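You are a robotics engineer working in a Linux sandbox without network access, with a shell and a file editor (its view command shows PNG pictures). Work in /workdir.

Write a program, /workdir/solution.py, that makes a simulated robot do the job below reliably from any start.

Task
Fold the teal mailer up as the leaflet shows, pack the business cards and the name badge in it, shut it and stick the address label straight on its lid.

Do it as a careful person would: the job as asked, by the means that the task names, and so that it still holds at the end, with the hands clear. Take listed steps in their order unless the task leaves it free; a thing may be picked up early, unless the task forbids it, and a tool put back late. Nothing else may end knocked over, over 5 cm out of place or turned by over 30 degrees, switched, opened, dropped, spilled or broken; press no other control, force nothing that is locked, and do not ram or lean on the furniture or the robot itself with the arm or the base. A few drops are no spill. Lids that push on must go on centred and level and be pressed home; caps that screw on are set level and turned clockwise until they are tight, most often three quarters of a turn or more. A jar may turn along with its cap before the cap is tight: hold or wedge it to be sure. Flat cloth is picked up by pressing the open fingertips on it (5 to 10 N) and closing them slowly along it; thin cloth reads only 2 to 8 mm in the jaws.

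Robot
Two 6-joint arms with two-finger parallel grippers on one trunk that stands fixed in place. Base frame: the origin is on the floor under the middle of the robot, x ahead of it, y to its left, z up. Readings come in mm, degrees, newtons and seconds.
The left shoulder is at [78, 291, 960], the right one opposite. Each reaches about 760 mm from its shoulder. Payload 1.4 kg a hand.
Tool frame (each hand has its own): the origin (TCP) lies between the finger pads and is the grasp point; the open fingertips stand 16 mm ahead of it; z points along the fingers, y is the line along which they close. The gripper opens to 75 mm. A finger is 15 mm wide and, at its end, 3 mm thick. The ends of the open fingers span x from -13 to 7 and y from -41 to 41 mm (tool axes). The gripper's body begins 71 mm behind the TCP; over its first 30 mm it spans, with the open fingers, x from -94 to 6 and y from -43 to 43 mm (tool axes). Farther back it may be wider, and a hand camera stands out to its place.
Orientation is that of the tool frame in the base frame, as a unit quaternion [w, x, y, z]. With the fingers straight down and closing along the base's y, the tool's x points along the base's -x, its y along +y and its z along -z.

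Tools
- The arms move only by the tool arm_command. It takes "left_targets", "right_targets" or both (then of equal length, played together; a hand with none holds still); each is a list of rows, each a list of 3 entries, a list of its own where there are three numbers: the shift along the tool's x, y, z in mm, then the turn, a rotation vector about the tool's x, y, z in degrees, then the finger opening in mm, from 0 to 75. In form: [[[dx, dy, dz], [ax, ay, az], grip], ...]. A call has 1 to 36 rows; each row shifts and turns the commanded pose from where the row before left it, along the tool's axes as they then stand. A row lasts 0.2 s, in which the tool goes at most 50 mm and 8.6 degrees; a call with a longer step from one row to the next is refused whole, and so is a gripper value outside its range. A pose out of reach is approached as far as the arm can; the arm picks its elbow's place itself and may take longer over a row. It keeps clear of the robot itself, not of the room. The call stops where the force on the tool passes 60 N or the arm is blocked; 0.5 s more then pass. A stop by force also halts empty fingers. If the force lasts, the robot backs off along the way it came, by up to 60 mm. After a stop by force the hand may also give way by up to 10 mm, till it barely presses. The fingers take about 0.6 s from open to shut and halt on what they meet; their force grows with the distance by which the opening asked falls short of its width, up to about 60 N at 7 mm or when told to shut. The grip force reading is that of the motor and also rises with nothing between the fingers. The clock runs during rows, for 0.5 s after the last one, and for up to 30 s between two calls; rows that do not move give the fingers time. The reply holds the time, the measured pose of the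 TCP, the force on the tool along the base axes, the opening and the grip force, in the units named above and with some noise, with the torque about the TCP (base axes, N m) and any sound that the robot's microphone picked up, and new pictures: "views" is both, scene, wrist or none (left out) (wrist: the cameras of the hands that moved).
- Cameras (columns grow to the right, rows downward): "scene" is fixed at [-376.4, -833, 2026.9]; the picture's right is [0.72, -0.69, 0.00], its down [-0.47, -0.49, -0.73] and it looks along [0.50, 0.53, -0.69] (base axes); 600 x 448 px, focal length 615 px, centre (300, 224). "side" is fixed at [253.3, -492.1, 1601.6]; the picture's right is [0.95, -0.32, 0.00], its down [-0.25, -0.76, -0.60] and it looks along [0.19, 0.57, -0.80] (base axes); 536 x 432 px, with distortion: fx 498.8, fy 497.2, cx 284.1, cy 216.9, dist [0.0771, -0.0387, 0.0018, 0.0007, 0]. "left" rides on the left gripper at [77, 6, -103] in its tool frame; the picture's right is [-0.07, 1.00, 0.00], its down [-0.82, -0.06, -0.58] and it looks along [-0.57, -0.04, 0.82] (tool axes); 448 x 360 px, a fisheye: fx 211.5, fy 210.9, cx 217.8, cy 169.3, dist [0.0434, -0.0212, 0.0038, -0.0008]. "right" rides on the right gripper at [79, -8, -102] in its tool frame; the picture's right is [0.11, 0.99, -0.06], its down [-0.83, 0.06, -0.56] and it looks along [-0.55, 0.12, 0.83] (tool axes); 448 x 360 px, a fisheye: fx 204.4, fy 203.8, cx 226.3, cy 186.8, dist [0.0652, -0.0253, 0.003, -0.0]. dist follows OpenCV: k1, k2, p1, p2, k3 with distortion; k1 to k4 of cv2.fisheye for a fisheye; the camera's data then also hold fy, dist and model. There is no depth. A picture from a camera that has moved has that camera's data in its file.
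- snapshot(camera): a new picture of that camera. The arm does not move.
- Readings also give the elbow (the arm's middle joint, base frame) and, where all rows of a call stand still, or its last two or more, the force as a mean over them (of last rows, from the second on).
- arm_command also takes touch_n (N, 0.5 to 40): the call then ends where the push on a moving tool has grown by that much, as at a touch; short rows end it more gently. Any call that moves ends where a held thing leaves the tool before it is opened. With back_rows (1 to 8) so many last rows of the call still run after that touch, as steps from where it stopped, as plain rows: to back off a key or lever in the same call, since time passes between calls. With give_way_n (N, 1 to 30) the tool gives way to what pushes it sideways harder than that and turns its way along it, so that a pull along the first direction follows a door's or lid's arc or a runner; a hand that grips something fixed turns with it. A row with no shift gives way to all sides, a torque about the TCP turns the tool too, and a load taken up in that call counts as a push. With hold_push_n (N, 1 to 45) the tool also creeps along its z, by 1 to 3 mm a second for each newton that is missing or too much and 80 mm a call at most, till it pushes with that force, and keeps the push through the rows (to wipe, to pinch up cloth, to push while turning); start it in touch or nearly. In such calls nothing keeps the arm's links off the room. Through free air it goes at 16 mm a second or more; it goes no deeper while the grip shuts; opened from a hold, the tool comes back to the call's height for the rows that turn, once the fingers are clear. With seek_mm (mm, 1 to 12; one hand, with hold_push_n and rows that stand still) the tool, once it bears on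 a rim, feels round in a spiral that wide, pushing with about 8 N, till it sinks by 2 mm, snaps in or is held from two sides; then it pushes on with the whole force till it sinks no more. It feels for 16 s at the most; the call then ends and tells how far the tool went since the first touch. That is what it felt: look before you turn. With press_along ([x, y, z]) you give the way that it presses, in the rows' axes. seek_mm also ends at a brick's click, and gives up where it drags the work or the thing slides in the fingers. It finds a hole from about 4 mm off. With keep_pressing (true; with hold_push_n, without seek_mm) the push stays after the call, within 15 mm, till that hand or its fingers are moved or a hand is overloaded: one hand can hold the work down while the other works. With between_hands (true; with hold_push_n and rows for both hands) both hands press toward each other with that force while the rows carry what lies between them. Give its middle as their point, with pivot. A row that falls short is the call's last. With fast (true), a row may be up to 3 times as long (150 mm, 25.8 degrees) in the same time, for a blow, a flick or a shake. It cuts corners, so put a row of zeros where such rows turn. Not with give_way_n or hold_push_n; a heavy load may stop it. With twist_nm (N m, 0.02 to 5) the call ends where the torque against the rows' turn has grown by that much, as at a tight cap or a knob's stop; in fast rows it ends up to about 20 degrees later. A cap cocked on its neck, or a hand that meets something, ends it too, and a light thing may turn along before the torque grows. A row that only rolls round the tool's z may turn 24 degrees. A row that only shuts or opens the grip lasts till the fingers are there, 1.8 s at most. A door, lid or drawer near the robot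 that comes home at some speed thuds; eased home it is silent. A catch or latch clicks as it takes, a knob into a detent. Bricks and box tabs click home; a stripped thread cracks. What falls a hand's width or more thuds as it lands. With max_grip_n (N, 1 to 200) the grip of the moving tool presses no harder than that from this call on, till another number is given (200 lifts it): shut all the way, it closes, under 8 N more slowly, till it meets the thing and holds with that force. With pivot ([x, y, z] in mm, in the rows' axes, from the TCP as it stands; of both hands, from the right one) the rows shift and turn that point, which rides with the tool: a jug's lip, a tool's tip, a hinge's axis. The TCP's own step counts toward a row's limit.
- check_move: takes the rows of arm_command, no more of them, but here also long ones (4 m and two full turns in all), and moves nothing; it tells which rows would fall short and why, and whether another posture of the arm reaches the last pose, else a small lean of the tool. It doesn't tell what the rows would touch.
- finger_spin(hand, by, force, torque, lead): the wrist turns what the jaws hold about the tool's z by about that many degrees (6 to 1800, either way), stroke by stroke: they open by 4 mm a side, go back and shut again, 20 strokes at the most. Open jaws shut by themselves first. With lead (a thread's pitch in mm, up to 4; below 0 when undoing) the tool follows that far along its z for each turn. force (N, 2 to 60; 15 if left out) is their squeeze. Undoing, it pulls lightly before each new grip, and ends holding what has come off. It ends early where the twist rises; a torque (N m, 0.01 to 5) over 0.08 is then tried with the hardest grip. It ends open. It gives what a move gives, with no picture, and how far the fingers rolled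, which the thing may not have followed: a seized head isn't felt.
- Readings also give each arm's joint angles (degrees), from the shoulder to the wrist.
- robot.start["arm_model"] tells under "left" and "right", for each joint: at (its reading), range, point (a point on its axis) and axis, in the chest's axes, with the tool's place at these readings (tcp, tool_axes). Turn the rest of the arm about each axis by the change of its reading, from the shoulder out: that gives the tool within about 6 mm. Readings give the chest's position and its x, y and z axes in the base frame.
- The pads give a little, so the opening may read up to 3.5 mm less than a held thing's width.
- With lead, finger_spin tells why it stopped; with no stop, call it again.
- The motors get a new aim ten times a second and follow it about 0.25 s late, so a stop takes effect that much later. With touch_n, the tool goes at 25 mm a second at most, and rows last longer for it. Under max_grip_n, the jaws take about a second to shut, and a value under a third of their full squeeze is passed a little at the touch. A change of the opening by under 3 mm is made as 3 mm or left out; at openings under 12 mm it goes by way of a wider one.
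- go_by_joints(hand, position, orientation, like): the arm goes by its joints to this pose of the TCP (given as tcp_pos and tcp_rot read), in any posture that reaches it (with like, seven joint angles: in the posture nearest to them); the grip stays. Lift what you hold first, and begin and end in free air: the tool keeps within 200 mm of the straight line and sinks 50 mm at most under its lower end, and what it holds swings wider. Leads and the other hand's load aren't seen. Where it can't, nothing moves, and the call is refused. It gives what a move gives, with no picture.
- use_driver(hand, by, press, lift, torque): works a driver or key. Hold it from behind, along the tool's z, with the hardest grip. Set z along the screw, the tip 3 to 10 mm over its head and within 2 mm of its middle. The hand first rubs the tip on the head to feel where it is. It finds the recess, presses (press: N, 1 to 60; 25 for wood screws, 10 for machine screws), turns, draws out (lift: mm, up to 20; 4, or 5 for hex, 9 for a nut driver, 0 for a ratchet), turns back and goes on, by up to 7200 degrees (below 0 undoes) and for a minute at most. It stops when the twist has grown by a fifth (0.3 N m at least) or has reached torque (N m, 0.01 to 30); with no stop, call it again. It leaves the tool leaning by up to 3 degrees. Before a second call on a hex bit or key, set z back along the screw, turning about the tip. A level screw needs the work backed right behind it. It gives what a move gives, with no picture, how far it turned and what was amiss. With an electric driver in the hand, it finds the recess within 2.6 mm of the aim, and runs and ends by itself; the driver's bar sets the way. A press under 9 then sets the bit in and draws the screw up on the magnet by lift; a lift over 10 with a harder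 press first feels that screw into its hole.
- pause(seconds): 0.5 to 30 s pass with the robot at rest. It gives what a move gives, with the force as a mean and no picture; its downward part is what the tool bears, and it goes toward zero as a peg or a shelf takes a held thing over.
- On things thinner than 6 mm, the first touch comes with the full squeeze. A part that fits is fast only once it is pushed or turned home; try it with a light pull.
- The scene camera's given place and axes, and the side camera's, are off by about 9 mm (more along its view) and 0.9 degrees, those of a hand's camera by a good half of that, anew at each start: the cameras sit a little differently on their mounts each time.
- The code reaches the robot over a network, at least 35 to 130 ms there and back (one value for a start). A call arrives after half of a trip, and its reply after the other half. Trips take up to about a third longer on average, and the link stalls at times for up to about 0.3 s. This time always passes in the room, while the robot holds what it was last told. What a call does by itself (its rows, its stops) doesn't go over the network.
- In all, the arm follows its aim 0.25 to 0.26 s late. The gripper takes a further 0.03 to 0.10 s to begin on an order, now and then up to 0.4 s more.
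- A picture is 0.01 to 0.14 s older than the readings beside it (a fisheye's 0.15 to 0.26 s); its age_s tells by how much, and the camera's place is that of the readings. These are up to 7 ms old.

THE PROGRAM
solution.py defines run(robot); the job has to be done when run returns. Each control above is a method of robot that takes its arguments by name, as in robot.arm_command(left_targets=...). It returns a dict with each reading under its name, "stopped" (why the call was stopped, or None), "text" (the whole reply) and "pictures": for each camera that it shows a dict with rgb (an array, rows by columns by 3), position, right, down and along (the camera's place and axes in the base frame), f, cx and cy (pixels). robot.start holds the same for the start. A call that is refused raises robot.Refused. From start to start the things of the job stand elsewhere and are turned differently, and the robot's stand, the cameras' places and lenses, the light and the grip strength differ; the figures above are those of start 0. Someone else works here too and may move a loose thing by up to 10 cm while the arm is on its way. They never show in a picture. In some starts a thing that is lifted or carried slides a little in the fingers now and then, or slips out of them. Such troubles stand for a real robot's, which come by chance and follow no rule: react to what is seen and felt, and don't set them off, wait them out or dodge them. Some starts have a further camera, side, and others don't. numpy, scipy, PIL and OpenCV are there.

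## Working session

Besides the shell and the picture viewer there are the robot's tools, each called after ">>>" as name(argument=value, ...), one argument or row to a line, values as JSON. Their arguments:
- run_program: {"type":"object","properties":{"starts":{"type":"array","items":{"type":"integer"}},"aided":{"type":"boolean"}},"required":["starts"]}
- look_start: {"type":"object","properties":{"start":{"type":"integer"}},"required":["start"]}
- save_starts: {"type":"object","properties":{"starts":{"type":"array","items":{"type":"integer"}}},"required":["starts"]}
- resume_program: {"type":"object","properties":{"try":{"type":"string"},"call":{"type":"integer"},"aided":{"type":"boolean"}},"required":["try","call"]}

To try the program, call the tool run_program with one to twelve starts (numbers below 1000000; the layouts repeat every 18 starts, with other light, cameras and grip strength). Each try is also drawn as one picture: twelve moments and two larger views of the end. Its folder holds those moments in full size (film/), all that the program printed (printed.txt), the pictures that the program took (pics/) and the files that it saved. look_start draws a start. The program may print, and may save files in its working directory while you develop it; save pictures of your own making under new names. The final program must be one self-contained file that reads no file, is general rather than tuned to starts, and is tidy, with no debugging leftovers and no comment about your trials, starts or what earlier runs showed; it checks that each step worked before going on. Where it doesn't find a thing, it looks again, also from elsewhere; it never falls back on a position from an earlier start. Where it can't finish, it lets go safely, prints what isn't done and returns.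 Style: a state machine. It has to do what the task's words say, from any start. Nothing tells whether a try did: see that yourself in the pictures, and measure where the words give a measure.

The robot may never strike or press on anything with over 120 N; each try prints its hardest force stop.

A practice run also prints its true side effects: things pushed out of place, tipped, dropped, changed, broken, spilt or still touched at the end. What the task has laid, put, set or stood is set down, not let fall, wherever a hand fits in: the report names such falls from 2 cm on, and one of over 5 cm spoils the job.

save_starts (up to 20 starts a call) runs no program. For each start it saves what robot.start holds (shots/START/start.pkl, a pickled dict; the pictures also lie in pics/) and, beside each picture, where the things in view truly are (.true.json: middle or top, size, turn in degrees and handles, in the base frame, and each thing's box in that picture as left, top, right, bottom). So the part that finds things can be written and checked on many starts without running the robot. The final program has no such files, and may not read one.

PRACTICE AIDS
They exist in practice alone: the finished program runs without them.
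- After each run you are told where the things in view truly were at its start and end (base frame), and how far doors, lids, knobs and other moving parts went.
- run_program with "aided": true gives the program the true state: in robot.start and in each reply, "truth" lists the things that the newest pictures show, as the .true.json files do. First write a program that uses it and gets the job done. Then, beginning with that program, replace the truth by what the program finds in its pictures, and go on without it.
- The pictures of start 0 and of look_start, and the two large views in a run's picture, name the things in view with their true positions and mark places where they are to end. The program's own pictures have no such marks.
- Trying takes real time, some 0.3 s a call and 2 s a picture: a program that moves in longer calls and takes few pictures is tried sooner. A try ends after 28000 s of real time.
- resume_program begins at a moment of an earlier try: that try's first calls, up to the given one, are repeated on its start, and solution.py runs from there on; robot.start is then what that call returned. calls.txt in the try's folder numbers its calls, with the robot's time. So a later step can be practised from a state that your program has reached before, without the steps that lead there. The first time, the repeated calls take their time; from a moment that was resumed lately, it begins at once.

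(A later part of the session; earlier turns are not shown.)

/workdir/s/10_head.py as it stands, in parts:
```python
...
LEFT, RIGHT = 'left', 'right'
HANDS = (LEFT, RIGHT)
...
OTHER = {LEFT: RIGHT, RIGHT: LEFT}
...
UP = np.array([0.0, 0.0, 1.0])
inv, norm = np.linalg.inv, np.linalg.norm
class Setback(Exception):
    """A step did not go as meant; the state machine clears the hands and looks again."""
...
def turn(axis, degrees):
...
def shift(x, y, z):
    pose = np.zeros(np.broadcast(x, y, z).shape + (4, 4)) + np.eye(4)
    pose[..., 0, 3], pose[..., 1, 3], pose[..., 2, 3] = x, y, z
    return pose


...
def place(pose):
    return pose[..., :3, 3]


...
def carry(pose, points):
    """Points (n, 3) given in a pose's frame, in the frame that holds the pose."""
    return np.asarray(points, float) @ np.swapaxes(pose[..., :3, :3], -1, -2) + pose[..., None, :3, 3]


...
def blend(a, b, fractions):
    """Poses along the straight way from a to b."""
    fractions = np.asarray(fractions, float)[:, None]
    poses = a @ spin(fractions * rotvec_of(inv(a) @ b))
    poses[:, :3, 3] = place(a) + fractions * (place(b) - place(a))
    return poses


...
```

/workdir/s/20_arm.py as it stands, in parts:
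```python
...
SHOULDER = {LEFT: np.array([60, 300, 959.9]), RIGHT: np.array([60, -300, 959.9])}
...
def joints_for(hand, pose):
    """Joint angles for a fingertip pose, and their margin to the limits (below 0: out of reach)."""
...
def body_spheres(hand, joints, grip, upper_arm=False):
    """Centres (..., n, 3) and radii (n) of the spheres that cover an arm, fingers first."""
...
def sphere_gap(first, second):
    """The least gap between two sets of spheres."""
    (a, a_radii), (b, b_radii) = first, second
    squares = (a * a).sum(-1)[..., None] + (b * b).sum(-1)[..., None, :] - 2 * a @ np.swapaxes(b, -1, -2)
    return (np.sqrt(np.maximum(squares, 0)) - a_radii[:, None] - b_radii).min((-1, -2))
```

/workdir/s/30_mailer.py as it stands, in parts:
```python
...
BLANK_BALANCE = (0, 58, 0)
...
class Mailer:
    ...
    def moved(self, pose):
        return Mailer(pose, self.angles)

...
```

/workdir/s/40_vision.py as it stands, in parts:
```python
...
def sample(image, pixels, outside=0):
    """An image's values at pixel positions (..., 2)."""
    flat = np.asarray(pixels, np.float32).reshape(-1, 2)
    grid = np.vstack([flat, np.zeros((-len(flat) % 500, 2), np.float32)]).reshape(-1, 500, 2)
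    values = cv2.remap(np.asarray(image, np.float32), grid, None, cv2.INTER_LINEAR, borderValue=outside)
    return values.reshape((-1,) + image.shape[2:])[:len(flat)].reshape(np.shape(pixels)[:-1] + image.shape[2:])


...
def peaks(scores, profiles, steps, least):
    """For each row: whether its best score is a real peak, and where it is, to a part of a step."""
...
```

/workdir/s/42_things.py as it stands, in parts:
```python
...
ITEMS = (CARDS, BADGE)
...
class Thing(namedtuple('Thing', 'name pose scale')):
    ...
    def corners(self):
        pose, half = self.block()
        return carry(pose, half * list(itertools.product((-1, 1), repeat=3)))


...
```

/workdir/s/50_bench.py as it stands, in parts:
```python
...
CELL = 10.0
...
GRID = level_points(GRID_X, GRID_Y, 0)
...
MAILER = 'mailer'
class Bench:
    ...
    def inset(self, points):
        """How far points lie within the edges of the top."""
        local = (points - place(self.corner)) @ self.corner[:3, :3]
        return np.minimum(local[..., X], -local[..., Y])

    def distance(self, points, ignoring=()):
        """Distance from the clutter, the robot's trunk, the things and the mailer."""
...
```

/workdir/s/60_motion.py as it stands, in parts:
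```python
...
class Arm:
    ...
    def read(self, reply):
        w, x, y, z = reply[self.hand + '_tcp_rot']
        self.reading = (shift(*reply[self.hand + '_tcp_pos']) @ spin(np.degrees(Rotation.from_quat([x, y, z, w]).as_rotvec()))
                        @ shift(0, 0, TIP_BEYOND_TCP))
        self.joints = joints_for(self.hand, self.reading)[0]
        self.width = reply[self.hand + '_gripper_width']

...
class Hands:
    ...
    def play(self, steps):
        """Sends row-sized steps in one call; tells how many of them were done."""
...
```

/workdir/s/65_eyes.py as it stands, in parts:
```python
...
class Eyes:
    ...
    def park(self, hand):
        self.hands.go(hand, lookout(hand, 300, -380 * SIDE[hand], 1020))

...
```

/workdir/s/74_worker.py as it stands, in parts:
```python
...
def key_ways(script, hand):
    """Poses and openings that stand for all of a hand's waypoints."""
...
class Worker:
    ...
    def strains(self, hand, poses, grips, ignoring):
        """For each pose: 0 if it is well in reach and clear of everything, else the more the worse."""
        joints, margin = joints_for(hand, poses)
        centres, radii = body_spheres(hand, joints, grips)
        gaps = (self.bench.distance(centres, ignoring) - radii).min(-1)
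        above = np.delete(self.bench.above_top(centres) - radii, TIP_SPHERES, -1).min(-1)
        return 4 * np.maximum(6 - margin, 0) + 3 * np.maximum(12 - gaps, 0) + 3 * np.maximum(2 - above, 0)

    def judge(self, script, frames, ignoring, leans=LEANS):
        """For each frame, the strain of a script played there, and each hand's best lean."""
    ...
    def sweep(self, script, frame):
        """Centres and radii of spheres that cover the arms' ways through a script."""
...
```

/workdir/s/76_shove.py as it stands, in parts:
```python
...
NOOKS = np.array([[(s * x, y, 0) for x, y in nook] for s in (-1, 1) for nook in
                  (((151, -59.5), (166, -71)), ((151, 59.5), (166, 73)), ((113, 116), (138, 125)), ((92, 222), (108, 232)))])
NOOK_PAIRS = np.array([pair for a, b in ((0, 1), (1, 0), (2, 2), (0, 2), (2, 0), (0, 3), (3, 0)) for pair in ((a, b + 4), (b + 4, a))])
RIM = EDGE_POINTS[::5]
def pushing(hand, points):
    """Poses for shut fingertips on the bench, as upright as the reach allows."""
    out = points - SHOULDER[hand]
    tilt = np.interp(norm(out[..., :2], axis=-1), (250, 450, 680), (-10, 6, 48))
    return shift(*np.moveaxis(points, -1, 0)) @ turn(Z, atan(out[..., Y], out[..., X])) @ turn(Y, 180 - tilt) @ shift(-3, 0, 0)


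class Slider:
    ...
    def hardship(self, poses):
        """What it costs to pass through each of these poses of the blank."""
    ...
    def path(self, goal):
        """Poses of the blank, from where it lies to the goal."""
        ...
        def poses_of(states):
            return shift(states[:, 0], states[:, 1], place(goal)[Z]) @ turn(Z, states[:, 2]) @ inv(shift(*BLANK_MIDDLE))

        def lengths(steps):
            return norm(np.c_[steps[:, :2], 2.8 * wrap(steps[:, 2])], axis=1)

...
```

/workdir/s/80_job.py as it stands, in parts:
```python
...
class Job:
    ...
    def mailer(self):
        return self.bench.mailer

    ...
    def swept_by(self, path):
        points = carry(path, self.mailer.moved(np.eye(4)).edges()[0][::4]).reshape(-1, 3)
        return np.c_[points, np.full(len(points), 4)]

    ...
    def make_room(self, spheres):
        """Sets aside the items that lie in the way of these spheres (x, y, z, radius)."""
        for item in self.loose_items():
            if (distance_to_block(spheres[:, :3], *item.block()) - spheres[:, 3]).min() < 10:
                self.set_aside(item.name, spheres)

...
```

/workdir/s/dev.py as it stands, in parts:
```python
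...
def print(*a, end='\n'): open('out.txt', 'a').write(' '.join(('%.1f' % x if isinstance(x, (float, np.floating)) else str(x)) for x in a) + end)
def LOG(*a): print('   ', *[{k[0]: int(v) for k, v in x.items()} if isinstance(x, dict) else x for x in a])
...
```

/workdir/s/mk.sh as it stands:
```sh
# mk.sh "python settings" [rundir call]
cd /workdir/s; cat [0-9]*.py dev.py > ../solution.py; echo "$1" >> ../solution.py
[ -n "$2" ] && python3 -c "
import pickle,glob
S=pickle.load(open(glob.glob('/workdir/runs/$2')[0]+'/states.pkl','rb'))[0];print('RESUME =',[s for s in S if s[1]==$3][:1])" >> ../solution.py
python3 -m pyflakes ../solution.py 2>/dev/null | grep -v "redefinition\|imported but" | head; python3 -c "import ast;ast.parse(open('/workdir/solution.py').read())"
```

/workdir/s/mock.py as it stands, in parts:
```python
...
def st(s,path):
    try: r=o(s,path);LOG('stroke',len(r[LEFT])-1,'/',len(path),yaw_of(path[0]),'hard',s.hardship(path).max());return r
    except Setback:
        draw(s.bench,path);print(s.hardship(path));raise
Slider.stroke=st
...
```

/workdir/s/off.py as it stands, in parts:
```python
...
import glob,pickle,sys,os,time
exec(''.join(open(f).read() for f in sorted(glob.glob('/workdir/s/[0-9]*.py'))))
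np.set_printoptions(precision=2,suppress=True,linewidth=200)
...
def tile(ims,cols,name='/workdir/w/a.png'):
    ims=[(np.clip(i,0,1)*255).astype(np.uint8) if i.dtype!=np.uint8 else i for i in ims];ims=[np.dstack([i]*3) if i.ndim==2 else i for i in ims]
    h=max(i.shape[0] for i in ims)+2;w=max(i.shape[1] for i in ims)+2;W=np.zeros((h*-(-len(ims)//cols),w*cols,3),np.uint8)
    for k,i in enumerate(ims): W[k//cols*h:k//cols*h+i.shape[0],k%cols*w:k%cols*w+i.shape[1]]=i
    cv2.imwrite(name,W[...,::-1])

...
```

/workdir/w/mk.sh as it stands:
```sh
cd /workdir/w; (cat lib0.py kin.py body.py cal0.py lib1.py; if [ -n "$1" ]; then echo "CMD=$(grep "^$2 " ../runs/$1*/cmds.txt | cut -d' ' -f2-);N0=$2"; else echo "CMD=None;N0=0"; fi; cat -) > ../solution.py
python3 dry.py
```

View /workdir/w/a.png

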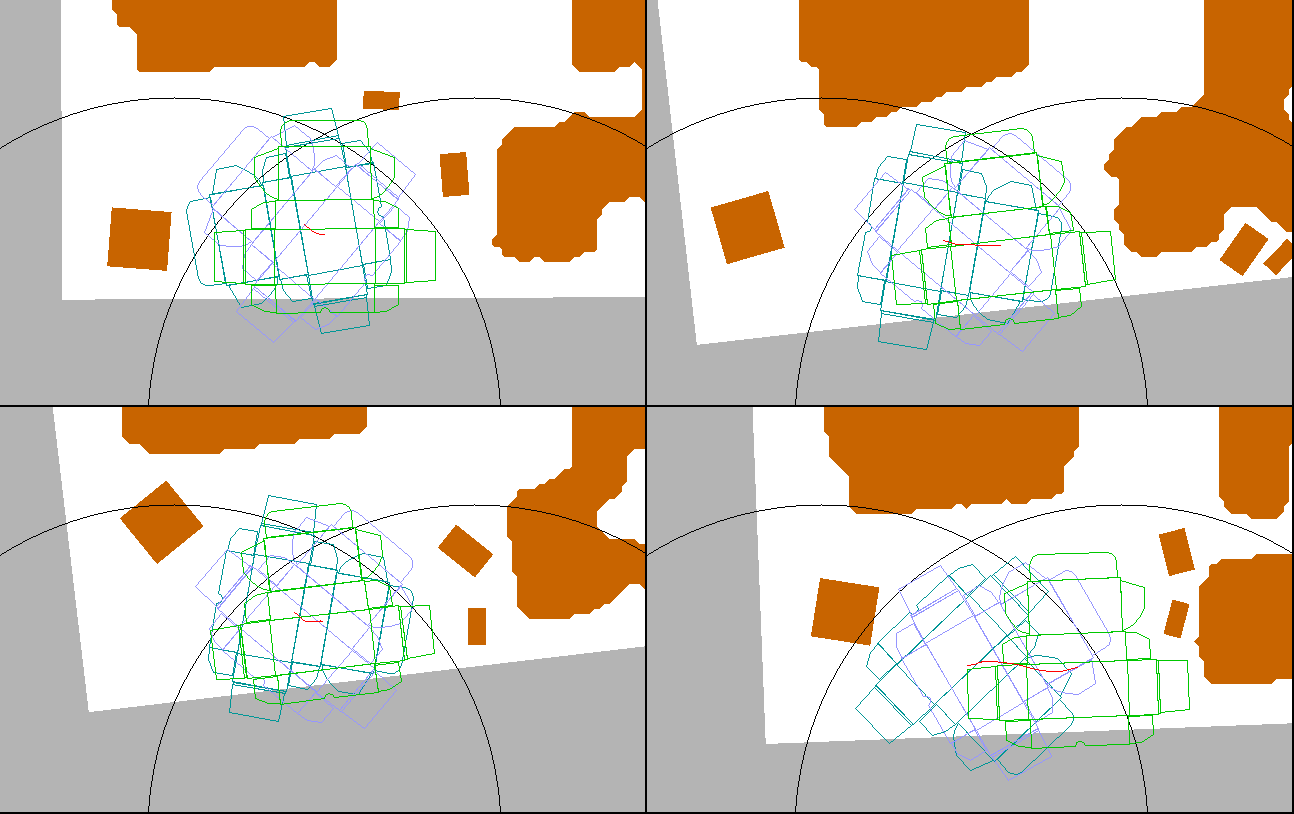

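```bash
cd /workdir/s; python3 - <<'E'
s=open('mock.py').read()
s=s.replace("print(s.hardship(path));raise","""why(s,path);raise
def why(s,path):
    for pair in NOOK_PAIRS:
        tr={h:pushing(h,np.vstack([carry(path[0],NOOKS[k,1:]),carry(path[:3],NOOKS[k,:1])[:,0]])-UP) for h,k in zip(HANDS,pair)}
        if tr[LEFT][1,1,3]<tr[RIGHT][1,1,3]: continue
        print(pair,'gap',np.int32(sphere_gap(*(body_spheres(h,joints_for(h,tr[h])[0],0,True) for h in HANDS))),*[np.int32(x) for h in HANDS for x in (s.worker.strains(h,shift(0,0,5)@tr[h],0,(MAILER,)),joints_for(h,tr[h])[1],s.bench.inset(place(tr[h])))])""")
open('mock.py','w').write(s)
E
for n in 0 2 4 13; do python3 mock.py $n 2>&1 | tail -9; done
```

```text
[5 0] gap [110  81  57  27] [0 0 0 0] [40 41 39 37] [309 296 301 301] [0 0 0 0] [45 45 45 44] [  6  19  -1 -16]
[1 4] gap [44 24 58 84] [0 0 0 0] [44 44 44 45] [-18  -1   0   4] [0 0 0 0] [34 36 39 42] [333 316 301 280]
[6 2] gap [ 15   6  -7 -21] [0 0 0 0] [45 47 45 43] [273 250 264 274] [0 0 0 0] [42 44 47 47] [ 0 26 37 51]
[6 0] gap [138 107  88  59] [0 0 0 0] [45 47 45 43] [273 250 264 274] [0 0 0 0] [45 45 45 44] [  6  19  -1 -16]
[2 4] gap [ 78  53  84 116] [0 0 0 0] [45 45 45 45] [ 0 26 37 52] [0 0 0 0] [34 36 39 42] [333 316 301 280]
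[7 0] gap [213 185 161 130] [0 0 0 0] [44 42 47 46] [225 211 243 273] [0 0 0 0] [45 45 45 44] [  6  19  -1 -16]
[3 4] gap [182 160 193 217] [0 0 0 0] [47 46 45 45] [12 30 59 92] [0 0 0 0] [34 36 39 42] [333 316 301 280]
lay_out_blank: the blank offers the fingertips no hold
#29 t49 real 4 cpu 5
[0 5] gap [45 33 59 87] [6 0 0 0] [42 44 46 48] [346 328 310 289] [0 0 0 0] [43 42 44 45] [-13   4  -3  -5]
[4 1] gap [130  96  60  36] [0 0 0 0] [49 48 48 48] [ 27  38  10 -12] [0 0 0 0] [39 39 38 37] [305 294 296 296]
[6 2] gap [ 20  -2 -15 -21] [0 0 0 0] [45 44 43 41] [-1 24 27 35] [0 0 0 0] [45 46 45 44] [263 242 252 261]
[0 6] gap [ 72  59  87 109] [6 0 0 0] [42 44 46 48] [346 328 310 289] [0 0 0 0] [45 44 45 45] [-1 25 28 36]
[4 2] gap [150 110  84  65] [0 0 0 0] [49 48 48 48] [ 27  38  10 -12] [0 0 0 0] [45 46 45 44] [263 242 252 261]
[0 7] gap [156 135 166 198] [6 0 0 0] [42 44 46 48] [346 328 310 289] [0 0 0 0] [47 47 47 46] [-2 15 37 64]
[4 3] gap [217 183 159 137] [0 0 0 0] [49 48 48 48] [ 27  38  10 -12] [0 0 0 0] [43 42 46 48] [204 192 220 247]
lay_out_blank: the blank offers the fingertips no hold
#48 t96 real 7 cpu 8
[0 5] gap [24 16 43 77] [0 0 0 0] [33 35 39 42] [344 327 312 290] [0 0 0 0] [41 44 41 42] [-14   3  -1  -4]
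[4 1] gap [140 105  64  23] [0 0 0 0] [47 46 47 47] [ 27  38  12 -11] [0 0 0 0] [26 27 24 15] [303 292 297 296]
[6 2] gap [  3 -15 -38 -45] [0 0 0 0] [43 42 41 44] [-3 23 28 36] [0 0 0 0] [37 39 37 34] [261 240 253 262]
[0 6] gap [ 58  45  77 105] [0 0 0 0] [33 35 39 42] [344 327 312 290] [0 0 0 0] [43 41 42 42] [-2 24 29 36]
[4 2] gap [164 126  97  56] [0 0 0 0] [47 46 47 47] [ 27  38  12 -11] [0 0 0 0] [37 39 37 34] [261 240 253 262]
[0 7] gap [152 133 173 209] [0 0 0 0] [33 35 39 42] [344 327 312 290] [0 0 0 0] [45 45 44 43] [-4 13 38 64]
[4 3] gap [238 203 175 137] [0 0 0 0] [47 46 47 47] [ 27  38  12 -11] [0 0 0 0] [46 47 44 41] [202 189 220 247]
lay_out_blank: the blank offers the fingertips no hold
#25 t46 real 4 cpu 4
[5 0] gap [85 70 62 44] [0 0 0 0] [47 46 46 46] [11 31 28 22] [0 0 0 0] [40 42 41 40] [339 320 326 331]
[4 1] gap [199 155 151 142] [71 41  3  0] [46 45 45 46] [120 121 113  99] [0 0 0 0] [41 42 43 45] [231 232 242 255]
[6 2] gap [77 46 46 39] [12  0  0  0] [46 45 45 44] [-9 14 15 15] [0 0 0 0] [43 43 42 42] [174 164 175 190]
[6 0] gap [55 36 26 12] [12  0  0  0] [46 45 45 44] [-9 14 15 15] [0 0 0 0] [40 42 41 40] [339 320 326 331]
[4 2] gap [197 140 139 136] [71 41  3  0] [46 45 45 46] [120 121 113  99] [0 0 0 0] [43 43 42 42] [174 164 175 190]
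[0 7] gap [50 42 46 60] [0 0 0 0] [36 38 37 37] [339 320 326 330] [104  79  72  54] [46 46 47 47] [-69 -51 -45 -35]
[4 3] gap [240 190 193 196] [71 41  3  0] [46 45 45 46] [120 121 113  99] [0 0 0 0] [46 46 46 46] [ 74  71  85 106]
lay_out_blank: the blank offers the fingertips no hold
#11 t22 real 2 cpu 3
```

```bash
cd /workdir/w; wc steps.txt; head -c 5200 steps.txt
```

```text
  82  193 5805 steps.txt
L,R='left','right'
def ears(b,h):
    s=-1 if h==L else 1
    Q=lambda a,c:b.O([-s*a,c,-1],[0,-1,0])
    z=12
    b.mv(h,((s*165,-90,80),Q(.8,.75),0),((s*138,-78,z),Q(.8,.75),0))
    b.mv(h,*[((s*x,y,z),Q(.8,c),0) for x,y,c in((137,-50,.75),(130,-32,.75),(115,-22,.7),(92,-18,.5),(70,-24,.35))],v=10,views='both')
    b.wait(8)
    b.mv(h,((s*92,-5,z),Q(.9,.35),0),((s*175,-5,z),Q(.9,.2),0),((s*185,20,z),Q(.9,.1),0),((s*175,85,z),None,0),((s*138,80,z),None,0),views='wrist')
    b.mv(h,*[((s*x,y,z),Q(.9,c),0) for x,y,c in((137,55,.1),(130,36,.1),(115,24,.6),(92,18,.8),(70,24,.9))],v=10,views='both')
    b.wait(8)
    b.mv(h,((s*92,0,z),Q(.9,.6),0),((s*175,0,z),Q(.9,.35),0),views='both')
def pinch(b,h):
    s=-1 if h==L else 1
    Q=b.O([-s*.75,0,-1],[s,0,0])
    b.mv(h,((s*100,-66,100),Q,36),((s*55,-64,34),Q,36),((s*55,-57,32),Q,0),(None,None,0),(None,None,0),(None,None,0,(0,0,-5)),views='both')
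def fork(b,s,phi,f=22):
    z=np.array([-s*sind(phi)*cosd(f),sind(f),-cosd(phi)*cosd(f)]);return b.O(z,[0,-1,0])
def side(b,h):
    s=-1 if h==L else 1
    b.mv(h,*[((s*(103+95*cosd(a)),0,95*sind(a)),fork(b,s,50),0) for a in(15,30,45,60,75,90)],v=12,views='both')
    for phi,g,z in((50,50,45),(25,50,45),(5,48,42),(0,38,28),(0,25,18),(0,0,18)):
        b.mv(h,((s*(104-g/2*cosd(phi)-(g==0)*6),0,z+g/2*sind(phi)),fork(b,s,phi),g),(None,None,g),(None,None,g),v=8,w=5,views='both')
def wallpose(b,s,a,roll=0,lift=0):
    A=rx(np.radians(90-a));Bq=ry(np.radians(roll))
    return Bq@(A@[s*55,0,32]+[0,-55,0])+[0,0,lift],b.MR@Bq@A@frame([-s*.75,0,-1],x=[s,0,0]),0
def raise_side(b,h):
    s=-1 if h==L else 1;o=R if h==L else L
    Q=b.O([-s*.3,1,-.8],[s,0,0])
    b.mv(h,((s*170,-90,60),Q,0),((s*150,-80,6),Q,0))
    b.mv(o,wallpose(b,-s,72),wallpose(b,-s,72,-s*7,32),v=10,views='both')
    b.mv(h,((s*150,-35,6),Q,0),v=15,views='both')
    b.mv(o,wallpose(b,-s,72),(None,None,0,(0,0,-5)),v=10,views='both');b.upd()
    for A in((20,35),(50,),(65,),(78,)): b.mv(h,*[((s*(103+48*cosd(a)),-35,48*sind(a)-8),Q,0) for a in A],v=8,views='both')
    b.mv(o,wallpose(b,-s,90)+((0,0,-5),),v=10,views='both');b.upd()
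    b.mv(h,((s*150,-50,20),Q,0),((s*190,-80,30),Q,0),((s*210,-60,40),fork(b,s,50),0),((s*200,0,45),fork(b,s,50),0),views='both')
def side(b,h):
    s=-1 if h==L else 1
    b.mv(h,*[((s*(103+95*cosd(a)),0,95*sind(a)),fork(b,s,50),0) for a in(45,60,75,90)],v=12,views='both')
    for phi,g,z in((50,50,45),(25,50,45),(5,48,42),(0,38,28),(0,25,18),(0,0,18)):
        b.mv(h,((s*(104-g/2*cosd(phi)-(g==0)*6),0,z+g/2*sind(phi)),fork(b,s,phi),g),(None,None,g),(None,None,g),v=8,w=5,views='both')
def sidepose(b,s,roll=0):
    Bq=ry(np.radians(s*roll));return Bq@[-s*2.5,-5,28]+[s*100.6,0,0],b.MR@Bq@b.MR.T@fork(b,s,0,25),0
def side(b,h):
    s=-1 if h==L else 1
    b.mv(h,*[((s*(103+95*cosd(a)),0,95*sind(a)),fork(b,s,p),0) for a,p in((45,60),(60,55),(75,50),(90,50))],v=12,views='both')
    for phi,g,z,f in((50,50,45,0),(25,50,45,0),(5,48,40,0),(0,38,26,0),(-5,25,22,0),(-8,0,22,5),(-8,0,22,5),(-14,0,22,10),(-20,0,22,15),(-4,0,22,3),(-2,7,24,0)):
        r=b.mv(h,((s*(102-g/2*cosd(phi)-(g==0)*4),0,z+g/2*sind(phi)),fork(b,s,phi),g,(0,0,-f)),*[(None,None,g,(0,0,-f))]*2,v=8,w=5,views='both')
        if (phi,g)==(-5,25): o=R if h==L else L;b.mv(o,(None,None,30),(None,None,30),(None,None,30),((-s*100,-30,90),None,30),((-s*170,-30,110),None,30))
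def lidpose(b,s,lam,t,r,x=55,lean=1.2):
    A=rx(np.radians(lam));T=rx(np.radians(lam+t))
    return np.array([s*x,58,57.7])+A@[0,0,108]+T@[0,0,r],b.MR@T@frame([-s*lean,0,-1],x=[s,0,0])
def wing(b,h):
    s=-1 if h==L else 1;o=R if h==L else L
    b.mv(o,lidpose(b,-s,-3,5,36,120)+(45,),lidpose(b,-s,-3,0,-14)+(45,),*[(None,None,0)]*3,(None,None,0,(0,0,-3)),views='both');b.upd()
    Q=lambda a:b.O([-s*cosd(a),sind(a),-.4],[0,-1,0]);P=lambda w,r=36:(s*(92.6+r*cosd(w)),61-r*sind(w),120)
    b.mv(h,((s*190,0,130),Q(17),0),((s*185,90,120),None,0),((s*125,90,120),None,0))
    for W in((0,25,50),(75,100),(125,148,165,182)): b.mv(h,*[(P(w),Q(17+max(0,w-40)*.4),0) for w in W],v=10,views='both')
    b.wait(15)
    b.mv(h,(P(120,45),None,0),(P(90,65),Q(40),0),((s*190,-20,150),Q(30),0),v=15,views='both')
    b.mv(o,*[(None,None,45)]*3,lidpose(b,-s,-3,5,36,120)+(45,),lidpose(b,-s,30,-30,70,190)+(45,))
def pack(b,n,x):
    t=b.T[n];c=np.array(t['centre']);sz=t['size'];u=rz(np.radians(t['yaw']+(90 if sz[1]>sz[0] else 0)))[:,0];u*=np.sign(u@[-1,-.5,0]);w=min(sz[:2])
    Q=frame(-u*tand(20)-[0,0,1],x=u);p=np.r_[c[:2],761]+u*4;g=min(75,w+20)
    b.go(right=[(p+[0,0,90]+u*30,Q,g),(p+[0,0,30],Q,g)]);b.go(right=[(p,Q,g),(p,Q,g)]+[(p,Q,w-5)]*3,v=10,views='wrist')
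    Q2=b.MR@rx(np.radians(8))@frame([-tand(20),0,-1],x=[1,0,0])
    b.go(right=[(p+[0,0,100]+u*30,Q,w-5),(b.P(200,-20,100),Q2,w-5),(b.P(x+4,-20,95),Q2,w-5)],views='both');b.upd()
    b.mv(R,((x+4,-8,60),Q2),((x+4,2,9),Q2),v=12,views='both')
    b.mv(R,*[(None,None,w+7)]*3,((x+14,-8,60),Q2),((x+30,-20,100),Q2),v=15,views='both');print(b.T[n]['centre'])
def fingers(b,lam,r,t,tilt,g):
    A=rx(np.radians(lam));T=rx(np.radians(lam+t));Q=rx(np.radians(tilt))
    return np.array([0,55,57.7])+A@[0,0,108]+T@[0,2,r]+Q@[0,g/2,0],b.MR@Q@frame([-.3,0,-1],x=[1,0,0]),g
def rear(b,lam,d,tilt,g
```

```bash
cd /workdir/s; cat > ed.py <<'E'
def sub(f,*pairs):
    import glob
    f=glob.glob('/workdir/s/'+f+'*.py')[0];s=open(f).read()
    for a,b in zip(pairs[::2],pairs[1::2]):
        if '…' in a:
            p,q=a.split('…');assert s.count(p)==1,(f,s.count(p),p);i=s.index(p);j=s.index(q,i+len(p));s=s[:i]+b+s[j:]
        else: assert s.count(a)==1,(f,s.count(a),a);s=s.replace(a,b)
    open(f,'w').write(s)
E
python3 - <<'E'
from ed import sub
sub('76',"    def hardship(self, poses):…    def path(",'''    def hardship(self, poses):
        """For each of these poses of the blank: the cost of passing it, and the room at each pair of corners."""
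        bench, ground = self.bench, GRID + [0, 0, self.bench.height + 5]

        def on_map(values, points):
            return sample(values, ((points[..., :2] - GRID[0, 0, :2]) / CELL)[..., ::-1], values.min())

        fixed = bench.distance(ground, (MAILER,) + ITEMS)
        rim, nooks, landings = carry(poses, RIM), carry(poses, NOOKS[:, 0]), carry(poses, NOOKS[:, 1])
        rooms = [(nooks[:, NOOK_PAIRS[:, 0], Y] - nooks[:, NOOK_PAIRS[:, 1], Y] - 110) / 3]
        for k, hand in enumerate(HANDS):
            room = np.min([fixed - 40, bench.inset(ground) - 26, 655 - norm((ground - SHOULDER[hand])[..., :2], axis=-1)], 0)
            rooms.append(np.minimum(on_map(room, nooks), on_map(room, landings))[:, NOOK_PAIRS[:, k]])
        return (1 + 0.02 * np.maximum(28 - on_map(fixed, rim).min(1), 0) ** 2
                + 0.03 * np.clip(25 - on_map(bench.distance(ground, (MAILER,)), rim).min(1), 0, 25)
                + np.maximum(90 - bench.inset(place(poses @ shift(*BLANK_BALANCE))), 0)), np.float32(np.min(rooms, 0))

''',"        hardship = np.concatenate([self…        ends =",'''        hardship, rooms = (np.concatenate(parts) for parts in zip(*(self.hardship(poses_of(part)) for part in np.array_split(states, 12))))
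        sources = np.tile(index.ravel(), 27)
        targets = np.concatenate([np.roll(index, step, (0, 1, 2)).ravel() for step in itertools.product((-1, 0, 1), repeat=3)])
        spans = lengths(states[targets] - states[sources])
        costs = spans * (hardship[sources] + hardship[targets] + np.maximum(-np.minimum(rooms[sources], rooms[targets]).max(1), 0))
        graph = csr_matrix((costs[spans < 50], (sources[spans < 50], targets[spans < 50])))
''',"        best = (1, 0, None)…    def slide",'''        options = []
        for pair in NOOK_PAIRS:
            tracks = {hand: pushing(hand, np.vstack([carry(path[0], NOOKS[nook, 1:]), carry(path, NOOKS[nook, :1])[:, 0]]) - UP)
                      for hand, nook in zip(HANDS, pair)}
            rooms = [sphere_gap(*(body_spheres(hand, joints_for(hand, tracks[hand])[0], 0, True) for hand in HANDS)) - 25]
            for hand, poses in tracks.items():
                rooms += [20 - self.worker.strains(hand, shift(0, 0, 5) @ poses, 0, (MAILER,)), self.bench.inset(place(poses)) - 10]
            room = np.minimum.accumulate(np.min(rooms, 0))
            options.append(((room > 0).sum(), room[room > 0].sum(), tracks))
        count, _, tracks = max(options, key=lambda option: option[:2])
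        if count < 3:
            raise Setback('the blank offers the fingertips no hold')
        return {hand: poses[:count] for hand, poses in tracks.items()}

''')
sub('mock',"s.hardship(path).max()","s.hardship(path)[0].max()")
E
sh mk.sh; for n in 0 2 4 13; do echo == $n; python3 mock.py $n 2>&1 | grep -v "leans {'.': 0, '.': 0}" | cut -c1-150| tr '\n' '|' | sed 's/  */ /g'; echo; done
```

```text
== 0
#0 t0 survey|#2 t6 lay_out_blank| site 0 [396.6 50. 754.5] -89.8 6.9 | easiest 0 0.0 0| aside business cards [ 560. -260. 771.4] 1.0 49.9| stroke 9 / 19 86.4 hard 1.0|#29 t49 lay_out_blank| site 0 [396.8 -0. 754.5] -89.8 6.1 | easiest 12 488.2 6| easiest 19 4.4 4.4| easiest 12 121.6 6| easiest 1 2.0 2.0| easiest 0 0.0 0| aside name badge [ 395. -620. 769.4] -2.4 46.0| stroke 11 / 11 10.0 hard 1.0|#69 t131 lay_out_blank| site 0 [396.8 -0. 754.5] -89.8 0.0 [ 0. 2. 4. 6. 8. 10.]|#82 t169 lay_out_blank|#82 t169 lift_lid| site 0 [396.8 -0. 754.5] -89.8 0.0 [0. 2.]|#101 t213 lift_lid|#101 t213 fold_back| site 1 [396.8 -0. 754.5] -89.8 6.2 [9. 6.2]| leans {'r': 6, 'l': 6}|#115 t265 fold_back|#115 t265 fold_front| site 0 [396.8 -0. 754.5] -89.8 1.8 [1.8 9.2]| leans {'r': 6, 'l': 0}|#128 t303 fold_front|#128 t303 fold_ears| site 0 [395. -24. 754.5] -98.0 6.7 [11.]|#155 t381 fold_ears| site 0 [395. 0. 754.5] -82.0 6.5 [68.3]|#182 t459 fold_ears|#182 t459 fold_sides| site 0 [395. 0. 754.5] -82.0 0.0 [0.]| !#194 heard: click| !#195 heard: click|#200 t500 fold_sides| site 0 [395. -96. 754.5] -98.0 7.2 [51.]| GAP #203 -15.3| GAP #204 -24.0| GAP #205 -5.8| !#221 heard: click| !#222 heard: click|#227 t555 fold_sides|#227 t555 pack| easiest 6 3.0 3|#243 t596 pack| easiest 0 0.0 0|#259 t636 pack|#259 t636 fold_wings| site 0 [395. -96. 754.5] -98.0 0.0 [0.]|#272 t679 fold_wings| site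 0 [395. -96. 754.5] -98.0 0.0 [0.]|#285 t716 fold_wings|#285 t716 fold_flap| site 0 [395. -96. 754.5] -98.0 3.6 [ 3.6 39.5]| leans {'l': -12}|#295 t747 fold_flap|#295 t747 shut| site 0 [395. -96. 754.5] -98.0 0.0 [0.]| leans {'r': 0}|#310 t785 shut|#310 t785 stick_label| easiest 23 35.5 25.0| label -60 -1 90 55|#344 t857 real 36 cpu 36|
== 2
#0 t0 survey|#2 t6 lay_out_blank| site 3 [366.5 6.2 747.6] -83.5 21.3 | easiest 13 8.3 6| aside business cards [ 410. -545. 764.5] 16.5 28.0| easiest 1 0.0 0| aside name badge [ 365. -275. 762.5] 38.8 20.1| stroke 11 / 20 109.4 hard 12.7|#41 t75 lay_out_blank| site 3 [367.6 -3.7 747.6] -83.5 13.3 | stroke 10 / 10 -170.0 hard 1.0|#61 t103 lay_out_blank| site 3 [367.6 -3.7 747.6] -83.5 6.0 [51.6 20.6 11.2 6. 8. 10. ]|#74 t141 lay_out_blank|#74 t141 lift_lid| site 0 [367.6 -3.7 747.6] -83.5 0.0 [0. 2.]|#93 t184 lift_lid|#93 t184 fold_back| site 0 [367.6 -3.7 747.6] -83.5 3.6 [ 3.6 55.3]| leans {'l': 0, 'r': 12}|#106 t235 fold_back|#106 t235 fold_front| site 0 [367.6 -3.7 747.6] -83.5 1.8 [1.8 2. ]| leans {'l': 0, 'r': 6}|#119 t274 fold_front|#119 t274 fold_ears| site 0 [395. 0. 747.6] -98.0 8.3 [131.5]| leans {'l': -6, 'r': 0}|#146 t352 fold_ears| site 0 [395. 24. 747.6] -82.0 6.7 [68.3]|#174 t429 fold_ears|#174 t429 fold_sides| site 0 [395. 24. 747.6] -82.0 0.0 [0.]| !#186 heard: click| !#187 heard: click|#192 t469 fold_sides| site 0 [395. -24. 747.6] -90.0 6.4 [9.7]| GAP #194 -16.7| GAP #195 -14.2| GAP #196 2.0| !#213 heard: click| !#214 heard: click|#219 t525 fold_sides|#219 t525 pack| easiest 5 18.0 2|#235 t564 pack| easiest 1 0.0 0|#250 t599 pack|#250 t599 fold_wings| site 0 [395. -24. 747.6] -90.0 0.0 [0.]|#263 t640 fold_wings| site 0 [395. -24. 747.6] -90.0 0.0 [0.]|#276 t677 fold_wings|#276 t677 fold_flap| site 0 [395. -24. 747.6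] -90.0 7.4 [ 7.4 27.2]| leans {'l': 6}|#286 t706 fold_flap|#286 t706 shut| site 0 [395. -24. 747.6] -90.0 0.0 [0.]| leans {'r': 0}|#302 t743 shut|#302 t743 stick_label| easiest 11 51.7 28.8| label -75 -1 90 55|#337 t815 real 28 cpu 28|
== 4
#0 t0 survey|#2 t5 lay_out_blank| site 0 [435.8 34.2 747.6] -83.2 7.9 | easiest 0 0.0 0| aside name badge [ 470. -305. 762.5] -2.2 54.7| stroke 6 / 16 138.0 hard 1.0|#27 t49 lay_out_blank| site 0 [439.3 4.7 747.6] -83.2 7.8 | stroke 11 / 11 -176.3 hard 1.0|#48 t77 lay_out_blank| site 0 [439.3 4.7 747.6] -83.2 0.0 [ 0. 2. 4. 6. 8. 10.]|#61 t117 lay_out_blank|#61 t117 lift_lid| site 0 [439.3 4.7 747.6] -83.2 3.6 [ 3.6 64.2]| leans {'r': -12, 'l': 0}|#82 t163 lift_lid|#82 t163 fold_back| site 0 [439.3 4.7 747.6] -83.2 1.8 [ 1.8 42.5]| leans {'r': -6, 'l': 0}|#96 t215 fold_back|#96 t215 fold_front| site 0 [439.3 4.7 747.6] -83.2 0.0 [0. 2.]|#109 t253 fold_front|#109 t253 fold_ears| site 0 [439.3 4.7 747.6] -83.2 7.0 [7.]| leans {'r': 0, 'l': 6}|#127 t314 fold_ears| site 0 [439.3 4.7 747.6] -83.2 0.0 [0.]|#145 t377 fold_ears|#145 t377 fold_sides| site 0 [439.3 4.7 747.6] -83.2 0.0 [0.]| !#158 heard: click| !#159 heard: click|#164 t417 fold_sides| site 0 [439.3 4.7 747.6] -83.2 0.0 [0.]| !#177 heard: click| !#178 heard: click|#183 t457 fold_sides|#183 t457 pack| easiest 3 1.0 1|#199 t496 pack| easiest 0 0.0 0|#215 t530 pack|#215 t530 fold_wings| site 0 [440. 0. 747.6] -90.0 7.3 [44.4]|#236 t588 fold_wings| site 0 [440. 0. 747.6] -90.0 0.0 [0.]|#248 t624 fold_wings|#248 t624 fold_flap| site 0 [440. 0. 747.6] -90.0 1.8 [1.8 3.8]| leans {'l': -6}|#258 t654 fold_flap|#258 t654 shut| site 0 [440. 0. 747.6] -90.0 1.8 [1.8]| leans {'r': -6}|#274 t691 shut|#274 t691 stick_label| easiest 30 12.0 12.0| label -45 -1 90 30|#309 t762 real 23 cpu 24|
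== 13
#0 t0 survey|#2 t4 lay_out_blank| site 4 [ 344.4 -212.2 754.5] -87.8 62.8 | easiest 1 0.0 0| aside name badge [ 485. -410. 769.4] 35.3 18.9| stroke 3 / 19 133.7 hard 7.5|#24 t42 lay_out_blank| site 4 [ 344.4 -212.2 754.5] -87.8 54.8 | easiest 9 15.7 4| aside name badge [ 305. -620. 769.4] 57.1 9.5| stroke 5 / 14 142.5 hard 1.1|#47 t88 lay_out_blank| site 4 [ 344.4 -212.2 754.5] -87.8 54.8 | stroke 10 / 10 180.0 hard 1.1|#67 t116 lay_out_blank| site 4 [ 344.4 -212.2 754.5] -87.8 43.4 [ 93. 113.2 62.4 71.8 43.4 47.5]| GAP #71 7.1| GAP #73 7.1| GAP #75 7.4|#79 t155 lay_out_blank|#79 t155 lift_lid| site 1 [ 344.4 -212.2 754.5] -87.8 5.6 [10.6 5.6]| leans {'r': 12, 'l': 0}|#98 t198 lift_lid|#98 t198 fold_back| site 0 [395. -72. 754.5] -82.0 7.8 [45.2 43.2]|#120 t266 fold_back|#120 t266 fold_front| site 0 [395. -72. 754.5] -82.0 0.0 [0. 2.]|#133 t306 fold_front|#133 t306 fold_ears| site 0 [ 410. -120. 754.5] -98.0 8.1 [106.2]|#160 t387 fold_ears| site 0 [395. 24. 754.5] -74.0 7.1 [56.]|#187 t468 fold_ears|#187 t468 fold_sides| site 0 [395. 24. 754.5] -74.0 0.0 [0.]| !#199 heard: click| !#200 heard: click|#205 t507 fold_sides| site 0 [380. 0. 754.5] -82.0 6.9 [27.1]| !#226 heard: click| !#227 heard: click|#232 t560 fold_sides|#232 t560 pack| easiest 3 1.0 1|#248 t601 pack| easiest 1 0.0 0|#264 t640 pack|#264 t640 fold_wings| site 0 [380. 0. 754.5] -82.0 0.0 [0.]|#276 t680 fold_wings| site 0 [380. 0. 754.5] -82.0 0.0 [0.]|#289 t718 fold_wings|#289 t718 fold_flap| site 0 [380. 0. 754.5] -82.0 5.4 [ 5.4 10.4]| leans {'l': 18}| GAP #290 5.6| GAP #291 3.1|#298 t748 fold_flap|#298 t748 shut| site 0 [380. 0. 754.5] -82.0 0.0 [0.]| leans {'r': 0}|#314 t785 shut|#314 t785 stick_label| easiest 11 68.3 45.4| label -75 -1 90 55|#349 t854 real 32 cpu 32|
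```

```bash
cd /workdir/s; python3 - <<'E'
from ed import sub
sub('74',"    def sweep(self…    def play(",'''    def sweeps(self, script, frame, leans):
        """For each hand, the spheres (x, y, z, radius) that cover its arm's way through a script."""
        spheres = {}
        for hand, lean in leans.items():
            poses, grips = key_ways(script, hand)
            centres, radii = body_spheres(hand, joints_for(hand, frame @ poses @ turn(Y, lean))[0], grips)
            spheres[hand] = np.c_[centres.reshape(-1, 3), np.tile(radii, len(poses))]
        return spheres

''')
sub('80',"        self.make_room(self.worker.sweep(scripts[choice], self.mailer.pose))\n        leans =…    def swept_by",'''        return self.perform(scripts[choice], later)

    def perform(self, script, later=(), path=None):
        """Makes room for a script and for the mailer's path, and plays the script; gives the hands' leans."""
        frame = self.mailer.pose
        leans = self.worker.judge(script + list(later), frame, (MAILER,) + ITEMS)[1]
        sweeps = self.worker.sweeps(script, frame, leans)
        self.make_room(np.vstack(list(sweeps.values()) + ([] if path is None else [self.swept_by(path)])))
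        for hand, spheres in sweeps.items():
            other = self.hands[OTHER[hand]]
            if sphere_gap((spheres[:, :3], spheres[:, 3]), other.spheres(other.joints, other.width, True)) < 25:
                self.eyes.park(other.hand)
        LOG('leans', leans)
        self.worker.play(script, frame, leans)
        return leans

''',"        (_, leans), script = min(((self.worker.judge…        self.bench.mailer = self.mailer.moved(site)",'''        script = min(scripts, key=lambda script: self.worker.judge(script, here, (MAILER,) + ITEMS)[0])
        self.perform(script, path=blend(here, site, np.linspace(0, 1, 8)))
''',"            self.make_room(self.worker.sweep(scripts[choice]…            self.peaks['front'] = 125","            self.perform(scripts[choice])\n")
E
sh mk.sh "USE_TRUTH=True;VERBOSE=1;STOP='fold_ears'"; grep -n "sweep(" *.py
```

```text
(no output)
```

>>> run_program(
  starts=[4,9],
  aided=true,
)

```text
start 4: the program ran to its end; ended at 712 s after 347 calls; force stops 0; side effects: post badge broken; picture: runs/046_start4/film.png
truly, at the start (base frame, mm): teal mailer middle [520.0, 123.0, 744.0], turned 138.0 degrees; business cards middle [620.0, -277.0, 753.0], turned 52.0 degrees; teal mailer inside top [518.0, 120.0, 745.0], turned 138.0 degrees; name badge middle [436.0, -241.0, 751.0], turned -79.0 degrees; address label middle [640.0, 306.0, 818.0], turned -50.0 degrees; teal mailer right back ear middle [374.0, 143.0, 744.0], turned to 0.0 degrees (shut 90.0, open 0.0); teal mailer right lid wing middle [323.0, 73.0, 744.0], turned to 0.0 degrees (shut 90.0, open 0.0); teal mailer right inner wall middle [377.0, 251.0, 744.0], turned to 0.0 degrees (shut 90.0, open 0.0); teal mailer right wall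 top middle [400.0, 230.0, 744.0], turned to 0.0 degrees (shut 90.0, open 0.0); teal mailer right outer wall middle [423.0, 210.0, 744.0], turned to 0.0 degrees (shut 90.0, open 0.0); teal mailer lid middle [409.0, -1.0, 744.0], turned to -0.0 degrees (shut 90.0, open 0.0); teal mailer back wall middle [464.0, 60.0, 744.0], turned to -0.0 degrees (shut 90.0, open 0.0); teal mailer tuck flap middle [356.0, -61.0, 744.0], turned to -0.0 degrees (shut 90.0, open 0.0); teal mailer right front ear middle [483.0, 266.0, 744.0], turned to -0.0 degrees (shut 90.0, open 0.0); name slat middle [517.0, -468.0, 760.0], turned -83.0 degrees; teal mailer front wall middle [576.0, 186.0, 744.0], turned to 0.0 degrees (shut 90.0, open 0.0)
truly, at the end (base frame, mm): teal mailer middle [543.0, -32.0, 744.0], turned -137.0 degrees; business cards middle [613.0, -313.0, 753.0], turned 51.0 degrees; teal mailer inside top [546.0, -35.0, 745.0], turned -137.0 degrees; name badge middle [470.0, -300.0, 751.0], turned 0.0 degrees; address label middle [640.0, 306.0, 818.0], turned -50.0 degrees; teal mailer right lid wing middle [573.0, -234.0, 744.0], turned to 0.1 degrees (shut 90.0, open 0.0); teal mailer right back ear middle [509.0, -176.0, 745.0], turned to 0.9 degrees (shut 90.0, open 0.0); teal mailer lid middle [656.0, -155.0, 744.0], turned to -0.0 degrees (shut 90.0, open 0.0); teal mailer back wall middle [600.0, -94.0, 744.0], turned to -0.0 degrees (shut 90.0, open 0.0); teal mailer front wall middle [490.0, 25.0, 761.0], turned to 36.6 degrees (shut 90.0, open 0.0); teal mailer right outer wall middle [447.0, -121.0, 744.0], turned to 0.0 degrees (shut 90.0, open 0.0); teal mailer right wall top middle [424.0, -142.0, 744.0], turned to 0.0 degrees (shut 90.0, open 0.0);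 teal mailer tuck flap middle [710.0, -214.0, 744.0], turned to 0.0 degrees (shut 90.0, open 0.0); teal mailer right inner wall middle [402.0, -163.0, 744.0], turned to -0.0 degrees (shut 90.0, open 0.0); teal mailer left front ear middle [581.0, 107.0, 761.0], turned to -0.0 degrees (shut 90.0, open 0.0); teal mailer right front ear middle [401.0, -59.0, 761.0], turned to -0.0 degrees (shut 90.0, open 0.0)
truly, parts that move: teal mailer right back ear turns from 90 (shut) to 0 (open) degrees: 0 at the start, 0 to 1 on the way, 0.9 at the end; teal mailer right lid wing turns from 90 (shut) to 0 (open) degrees: 0 at the start, 0 to 0.3 on the way, 0.1 at the end; teal mailer right inner wall turns from 90 (shut) to 0 (open) degrees: 0 at the start, 0 to 0 on the way, -0 at the end; teal mailer right wall top turns from 90 (shut) to 0 (open) degrees: 0 at the start, 0 to 0 on the way, 0 at the end; teal mailer right outer wall turns from 90 (shut) to 0 (open) degrees: 0 at the start, 0 to 0 on the way, 0 at the end; teal mailer lid turns from 90 (shut) to 0 (open) degrees: -0 at the start, -0 to 0.1 on the way, -0 at the end; teal mailer back wall turns from 90 (shut) to 0 (open) degrees: -0 at the start, -0.1 to -0 on the way, -0 at the end; teal mailer tuck flap turns from 90 (shut) to 0 (open) degrees: -0 at the start, -0 to -0 on the way, 0 at the end

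start 9: the program ran to its end; ended at 810 s after 405 calls; force stops 0; side effects: none; picture: runs/046_start9/film.png
truly, at the start (base frame, mm): teal mailer middle [445.0, 104.0, 743.0], turned -92.0 degrees; business cards middle [576.0, -151.0, 751.0], turned 20.0 degrees; teal mailer inside top [449.0, 104.0, 744.0], turned -92.0 degrees; name badge middle [704.0, -105.0, 750.0], turned -92.0 degrees; address label middle [589.0, 427.0, 818.0], turned -109.0 degrees; teal mailer front wall middle [361.0, 108.0, 743.0], turned to 0.0 degrees (shut 90.0, open 0.0); teal mailer left front ear middle [367.0, 230.0, 743.0], turned to -0.0 degrees (shut 90.0, open 0.0); teal mailer left outer wall middle [450.0, 234.0, 743.0], turned to 0.0 degrees (shut 90.0, open 0.0); teal mailer right front ear middle [358.0, -15.0, 743.0], turned to -0.0 degrees (shut 90.0, open 0.0); teal mailer left wall top middle [451.0, 266.0, 743.0], turned to 0.0 degrees (shut 90.0, open 0.0); teal mailer left inner wall middle [452.0, 296.0, 743.0], turned to 0.0 degrees (shut 90.0, open 0.0); name slat middle [558.0, -371.0, 758.0], turned -78.0 degrees; teal mailer right outer wall middle [440.0, -25.0, 743.0], turned to 0.0 degrees (shut 90.0, open 0.0); teal mailer back wall middle [529.0, 101.0, 743.0], turned to -0.0 degrees (shut 90.0, open 0.0); teal mailer left back ear middle [532.0, 224.0, 743.0], turned to 0.0 degrees (shut 90.0, open 0.0); teal mailer right wall top middle [439.0, -57.0, 743.0], turned to 0.0 degrees (shut 90.0, open 0.0)
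truly, at the end (base frame, mm): teal mailer middle [435.0, 105.0, 743.0], turned -109.0 degrees; business cards middle [565.0, -555.0, 751.0], turned -27.0 degrees; teal mailer inside top [439.0, 104.0, 744.0], turned -109.0 degrees; name badge middle [490.0, -224.0, 750.0], turned -170.0 degrees; address label middle [589.0, 427.0, 818.0], turned -109.0 degrees; teal mailer left wall top middle [487.0, 258.0, 743.0], turned to 0.0 degrees (shut 90.0, open 0.0); teal mailer left outer wall middle [477.0, 228.0, 743.0], turned to 0.0 degrees (shut 90.0, open 0.0); teal mailer left back ear middle [552.0, 195.0, 743.0], turned to 0.0 degrees (shut 90.0, open 0.0); teal mailer left inner wall middle [496.0, 287.0, 743.0], turned to -0.0 degrees (shut 90.0, open 0.0); teal mailer left front ear middle [401.0, 246.0, 759.0], turned to -0.0 degrees (shut 90.0, open 0.0); teal mailer back wall middle [515.0, 78.0, 743.0], turned to -0.0 degrees (shut 90.0, open 0.0); teal mailer right outer wall middle [393.0, -18.0, 743.0], turned to 0.0 degrees (shut 90.0, open 0.0); teal mailer right back ear middle [474.0, -37.0, 743.0], turned to 0.0 degrees (shut 90.0, open 0.0); teal mailer front wall middle [361.0, 130.0, 760.0], turned to 35.7 degrees (shut 90.0, open 0.0); teal mailer left lid wing middle [631.0, 159.0, 743.0], turned to 0.0 degrees (shut 90.0, open 0.0); teal mailer right front ear middle [323.0, 14.0, 759.0], turned to -0.0 degrees (shut 90.0, open 0.0)
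truly, parts that move: teal mailer front wall turns from 90 (shut) to 0 (open) degrees: 0 at the start, 0 to 64.1 on the way, 35.7 at the end; teal mailer left front ear turns from 90 (shut) to 0 (open) degrees: -0 at the start, -0 to -0 on the way, -0 at the end; teal mailer left outer wall turns from 90 (shut) to 0 (open) degrees: 0 at the start, 0 to 0 on the way, 0 at the end; teal mailer right front ear turns from 90 (shut) to 0 (open) degrees: -0 at the start, -0 to -0 on the way, -0 at the end; teal mailer left wall top turns from 90 (shut) to 0 (open) degrees: 0 at the start, 0 to 0 on the way, 0 at the end; teal mailer left inner wall turns from 90 (shut) to 0 (open) degrees: 0 at the start, 0 to 0 on the way, -0 at the end; teal mailer right outer wall turns from 90 (shut) to 0 (open) degrees: 0 at the start, 0 to 0 on the way, 0 at the end; teal mailer back wall turns from 90 (shut) to 0 (open) degrees: -0 at the start, -0 to -0 on the way, -0 at the end
```

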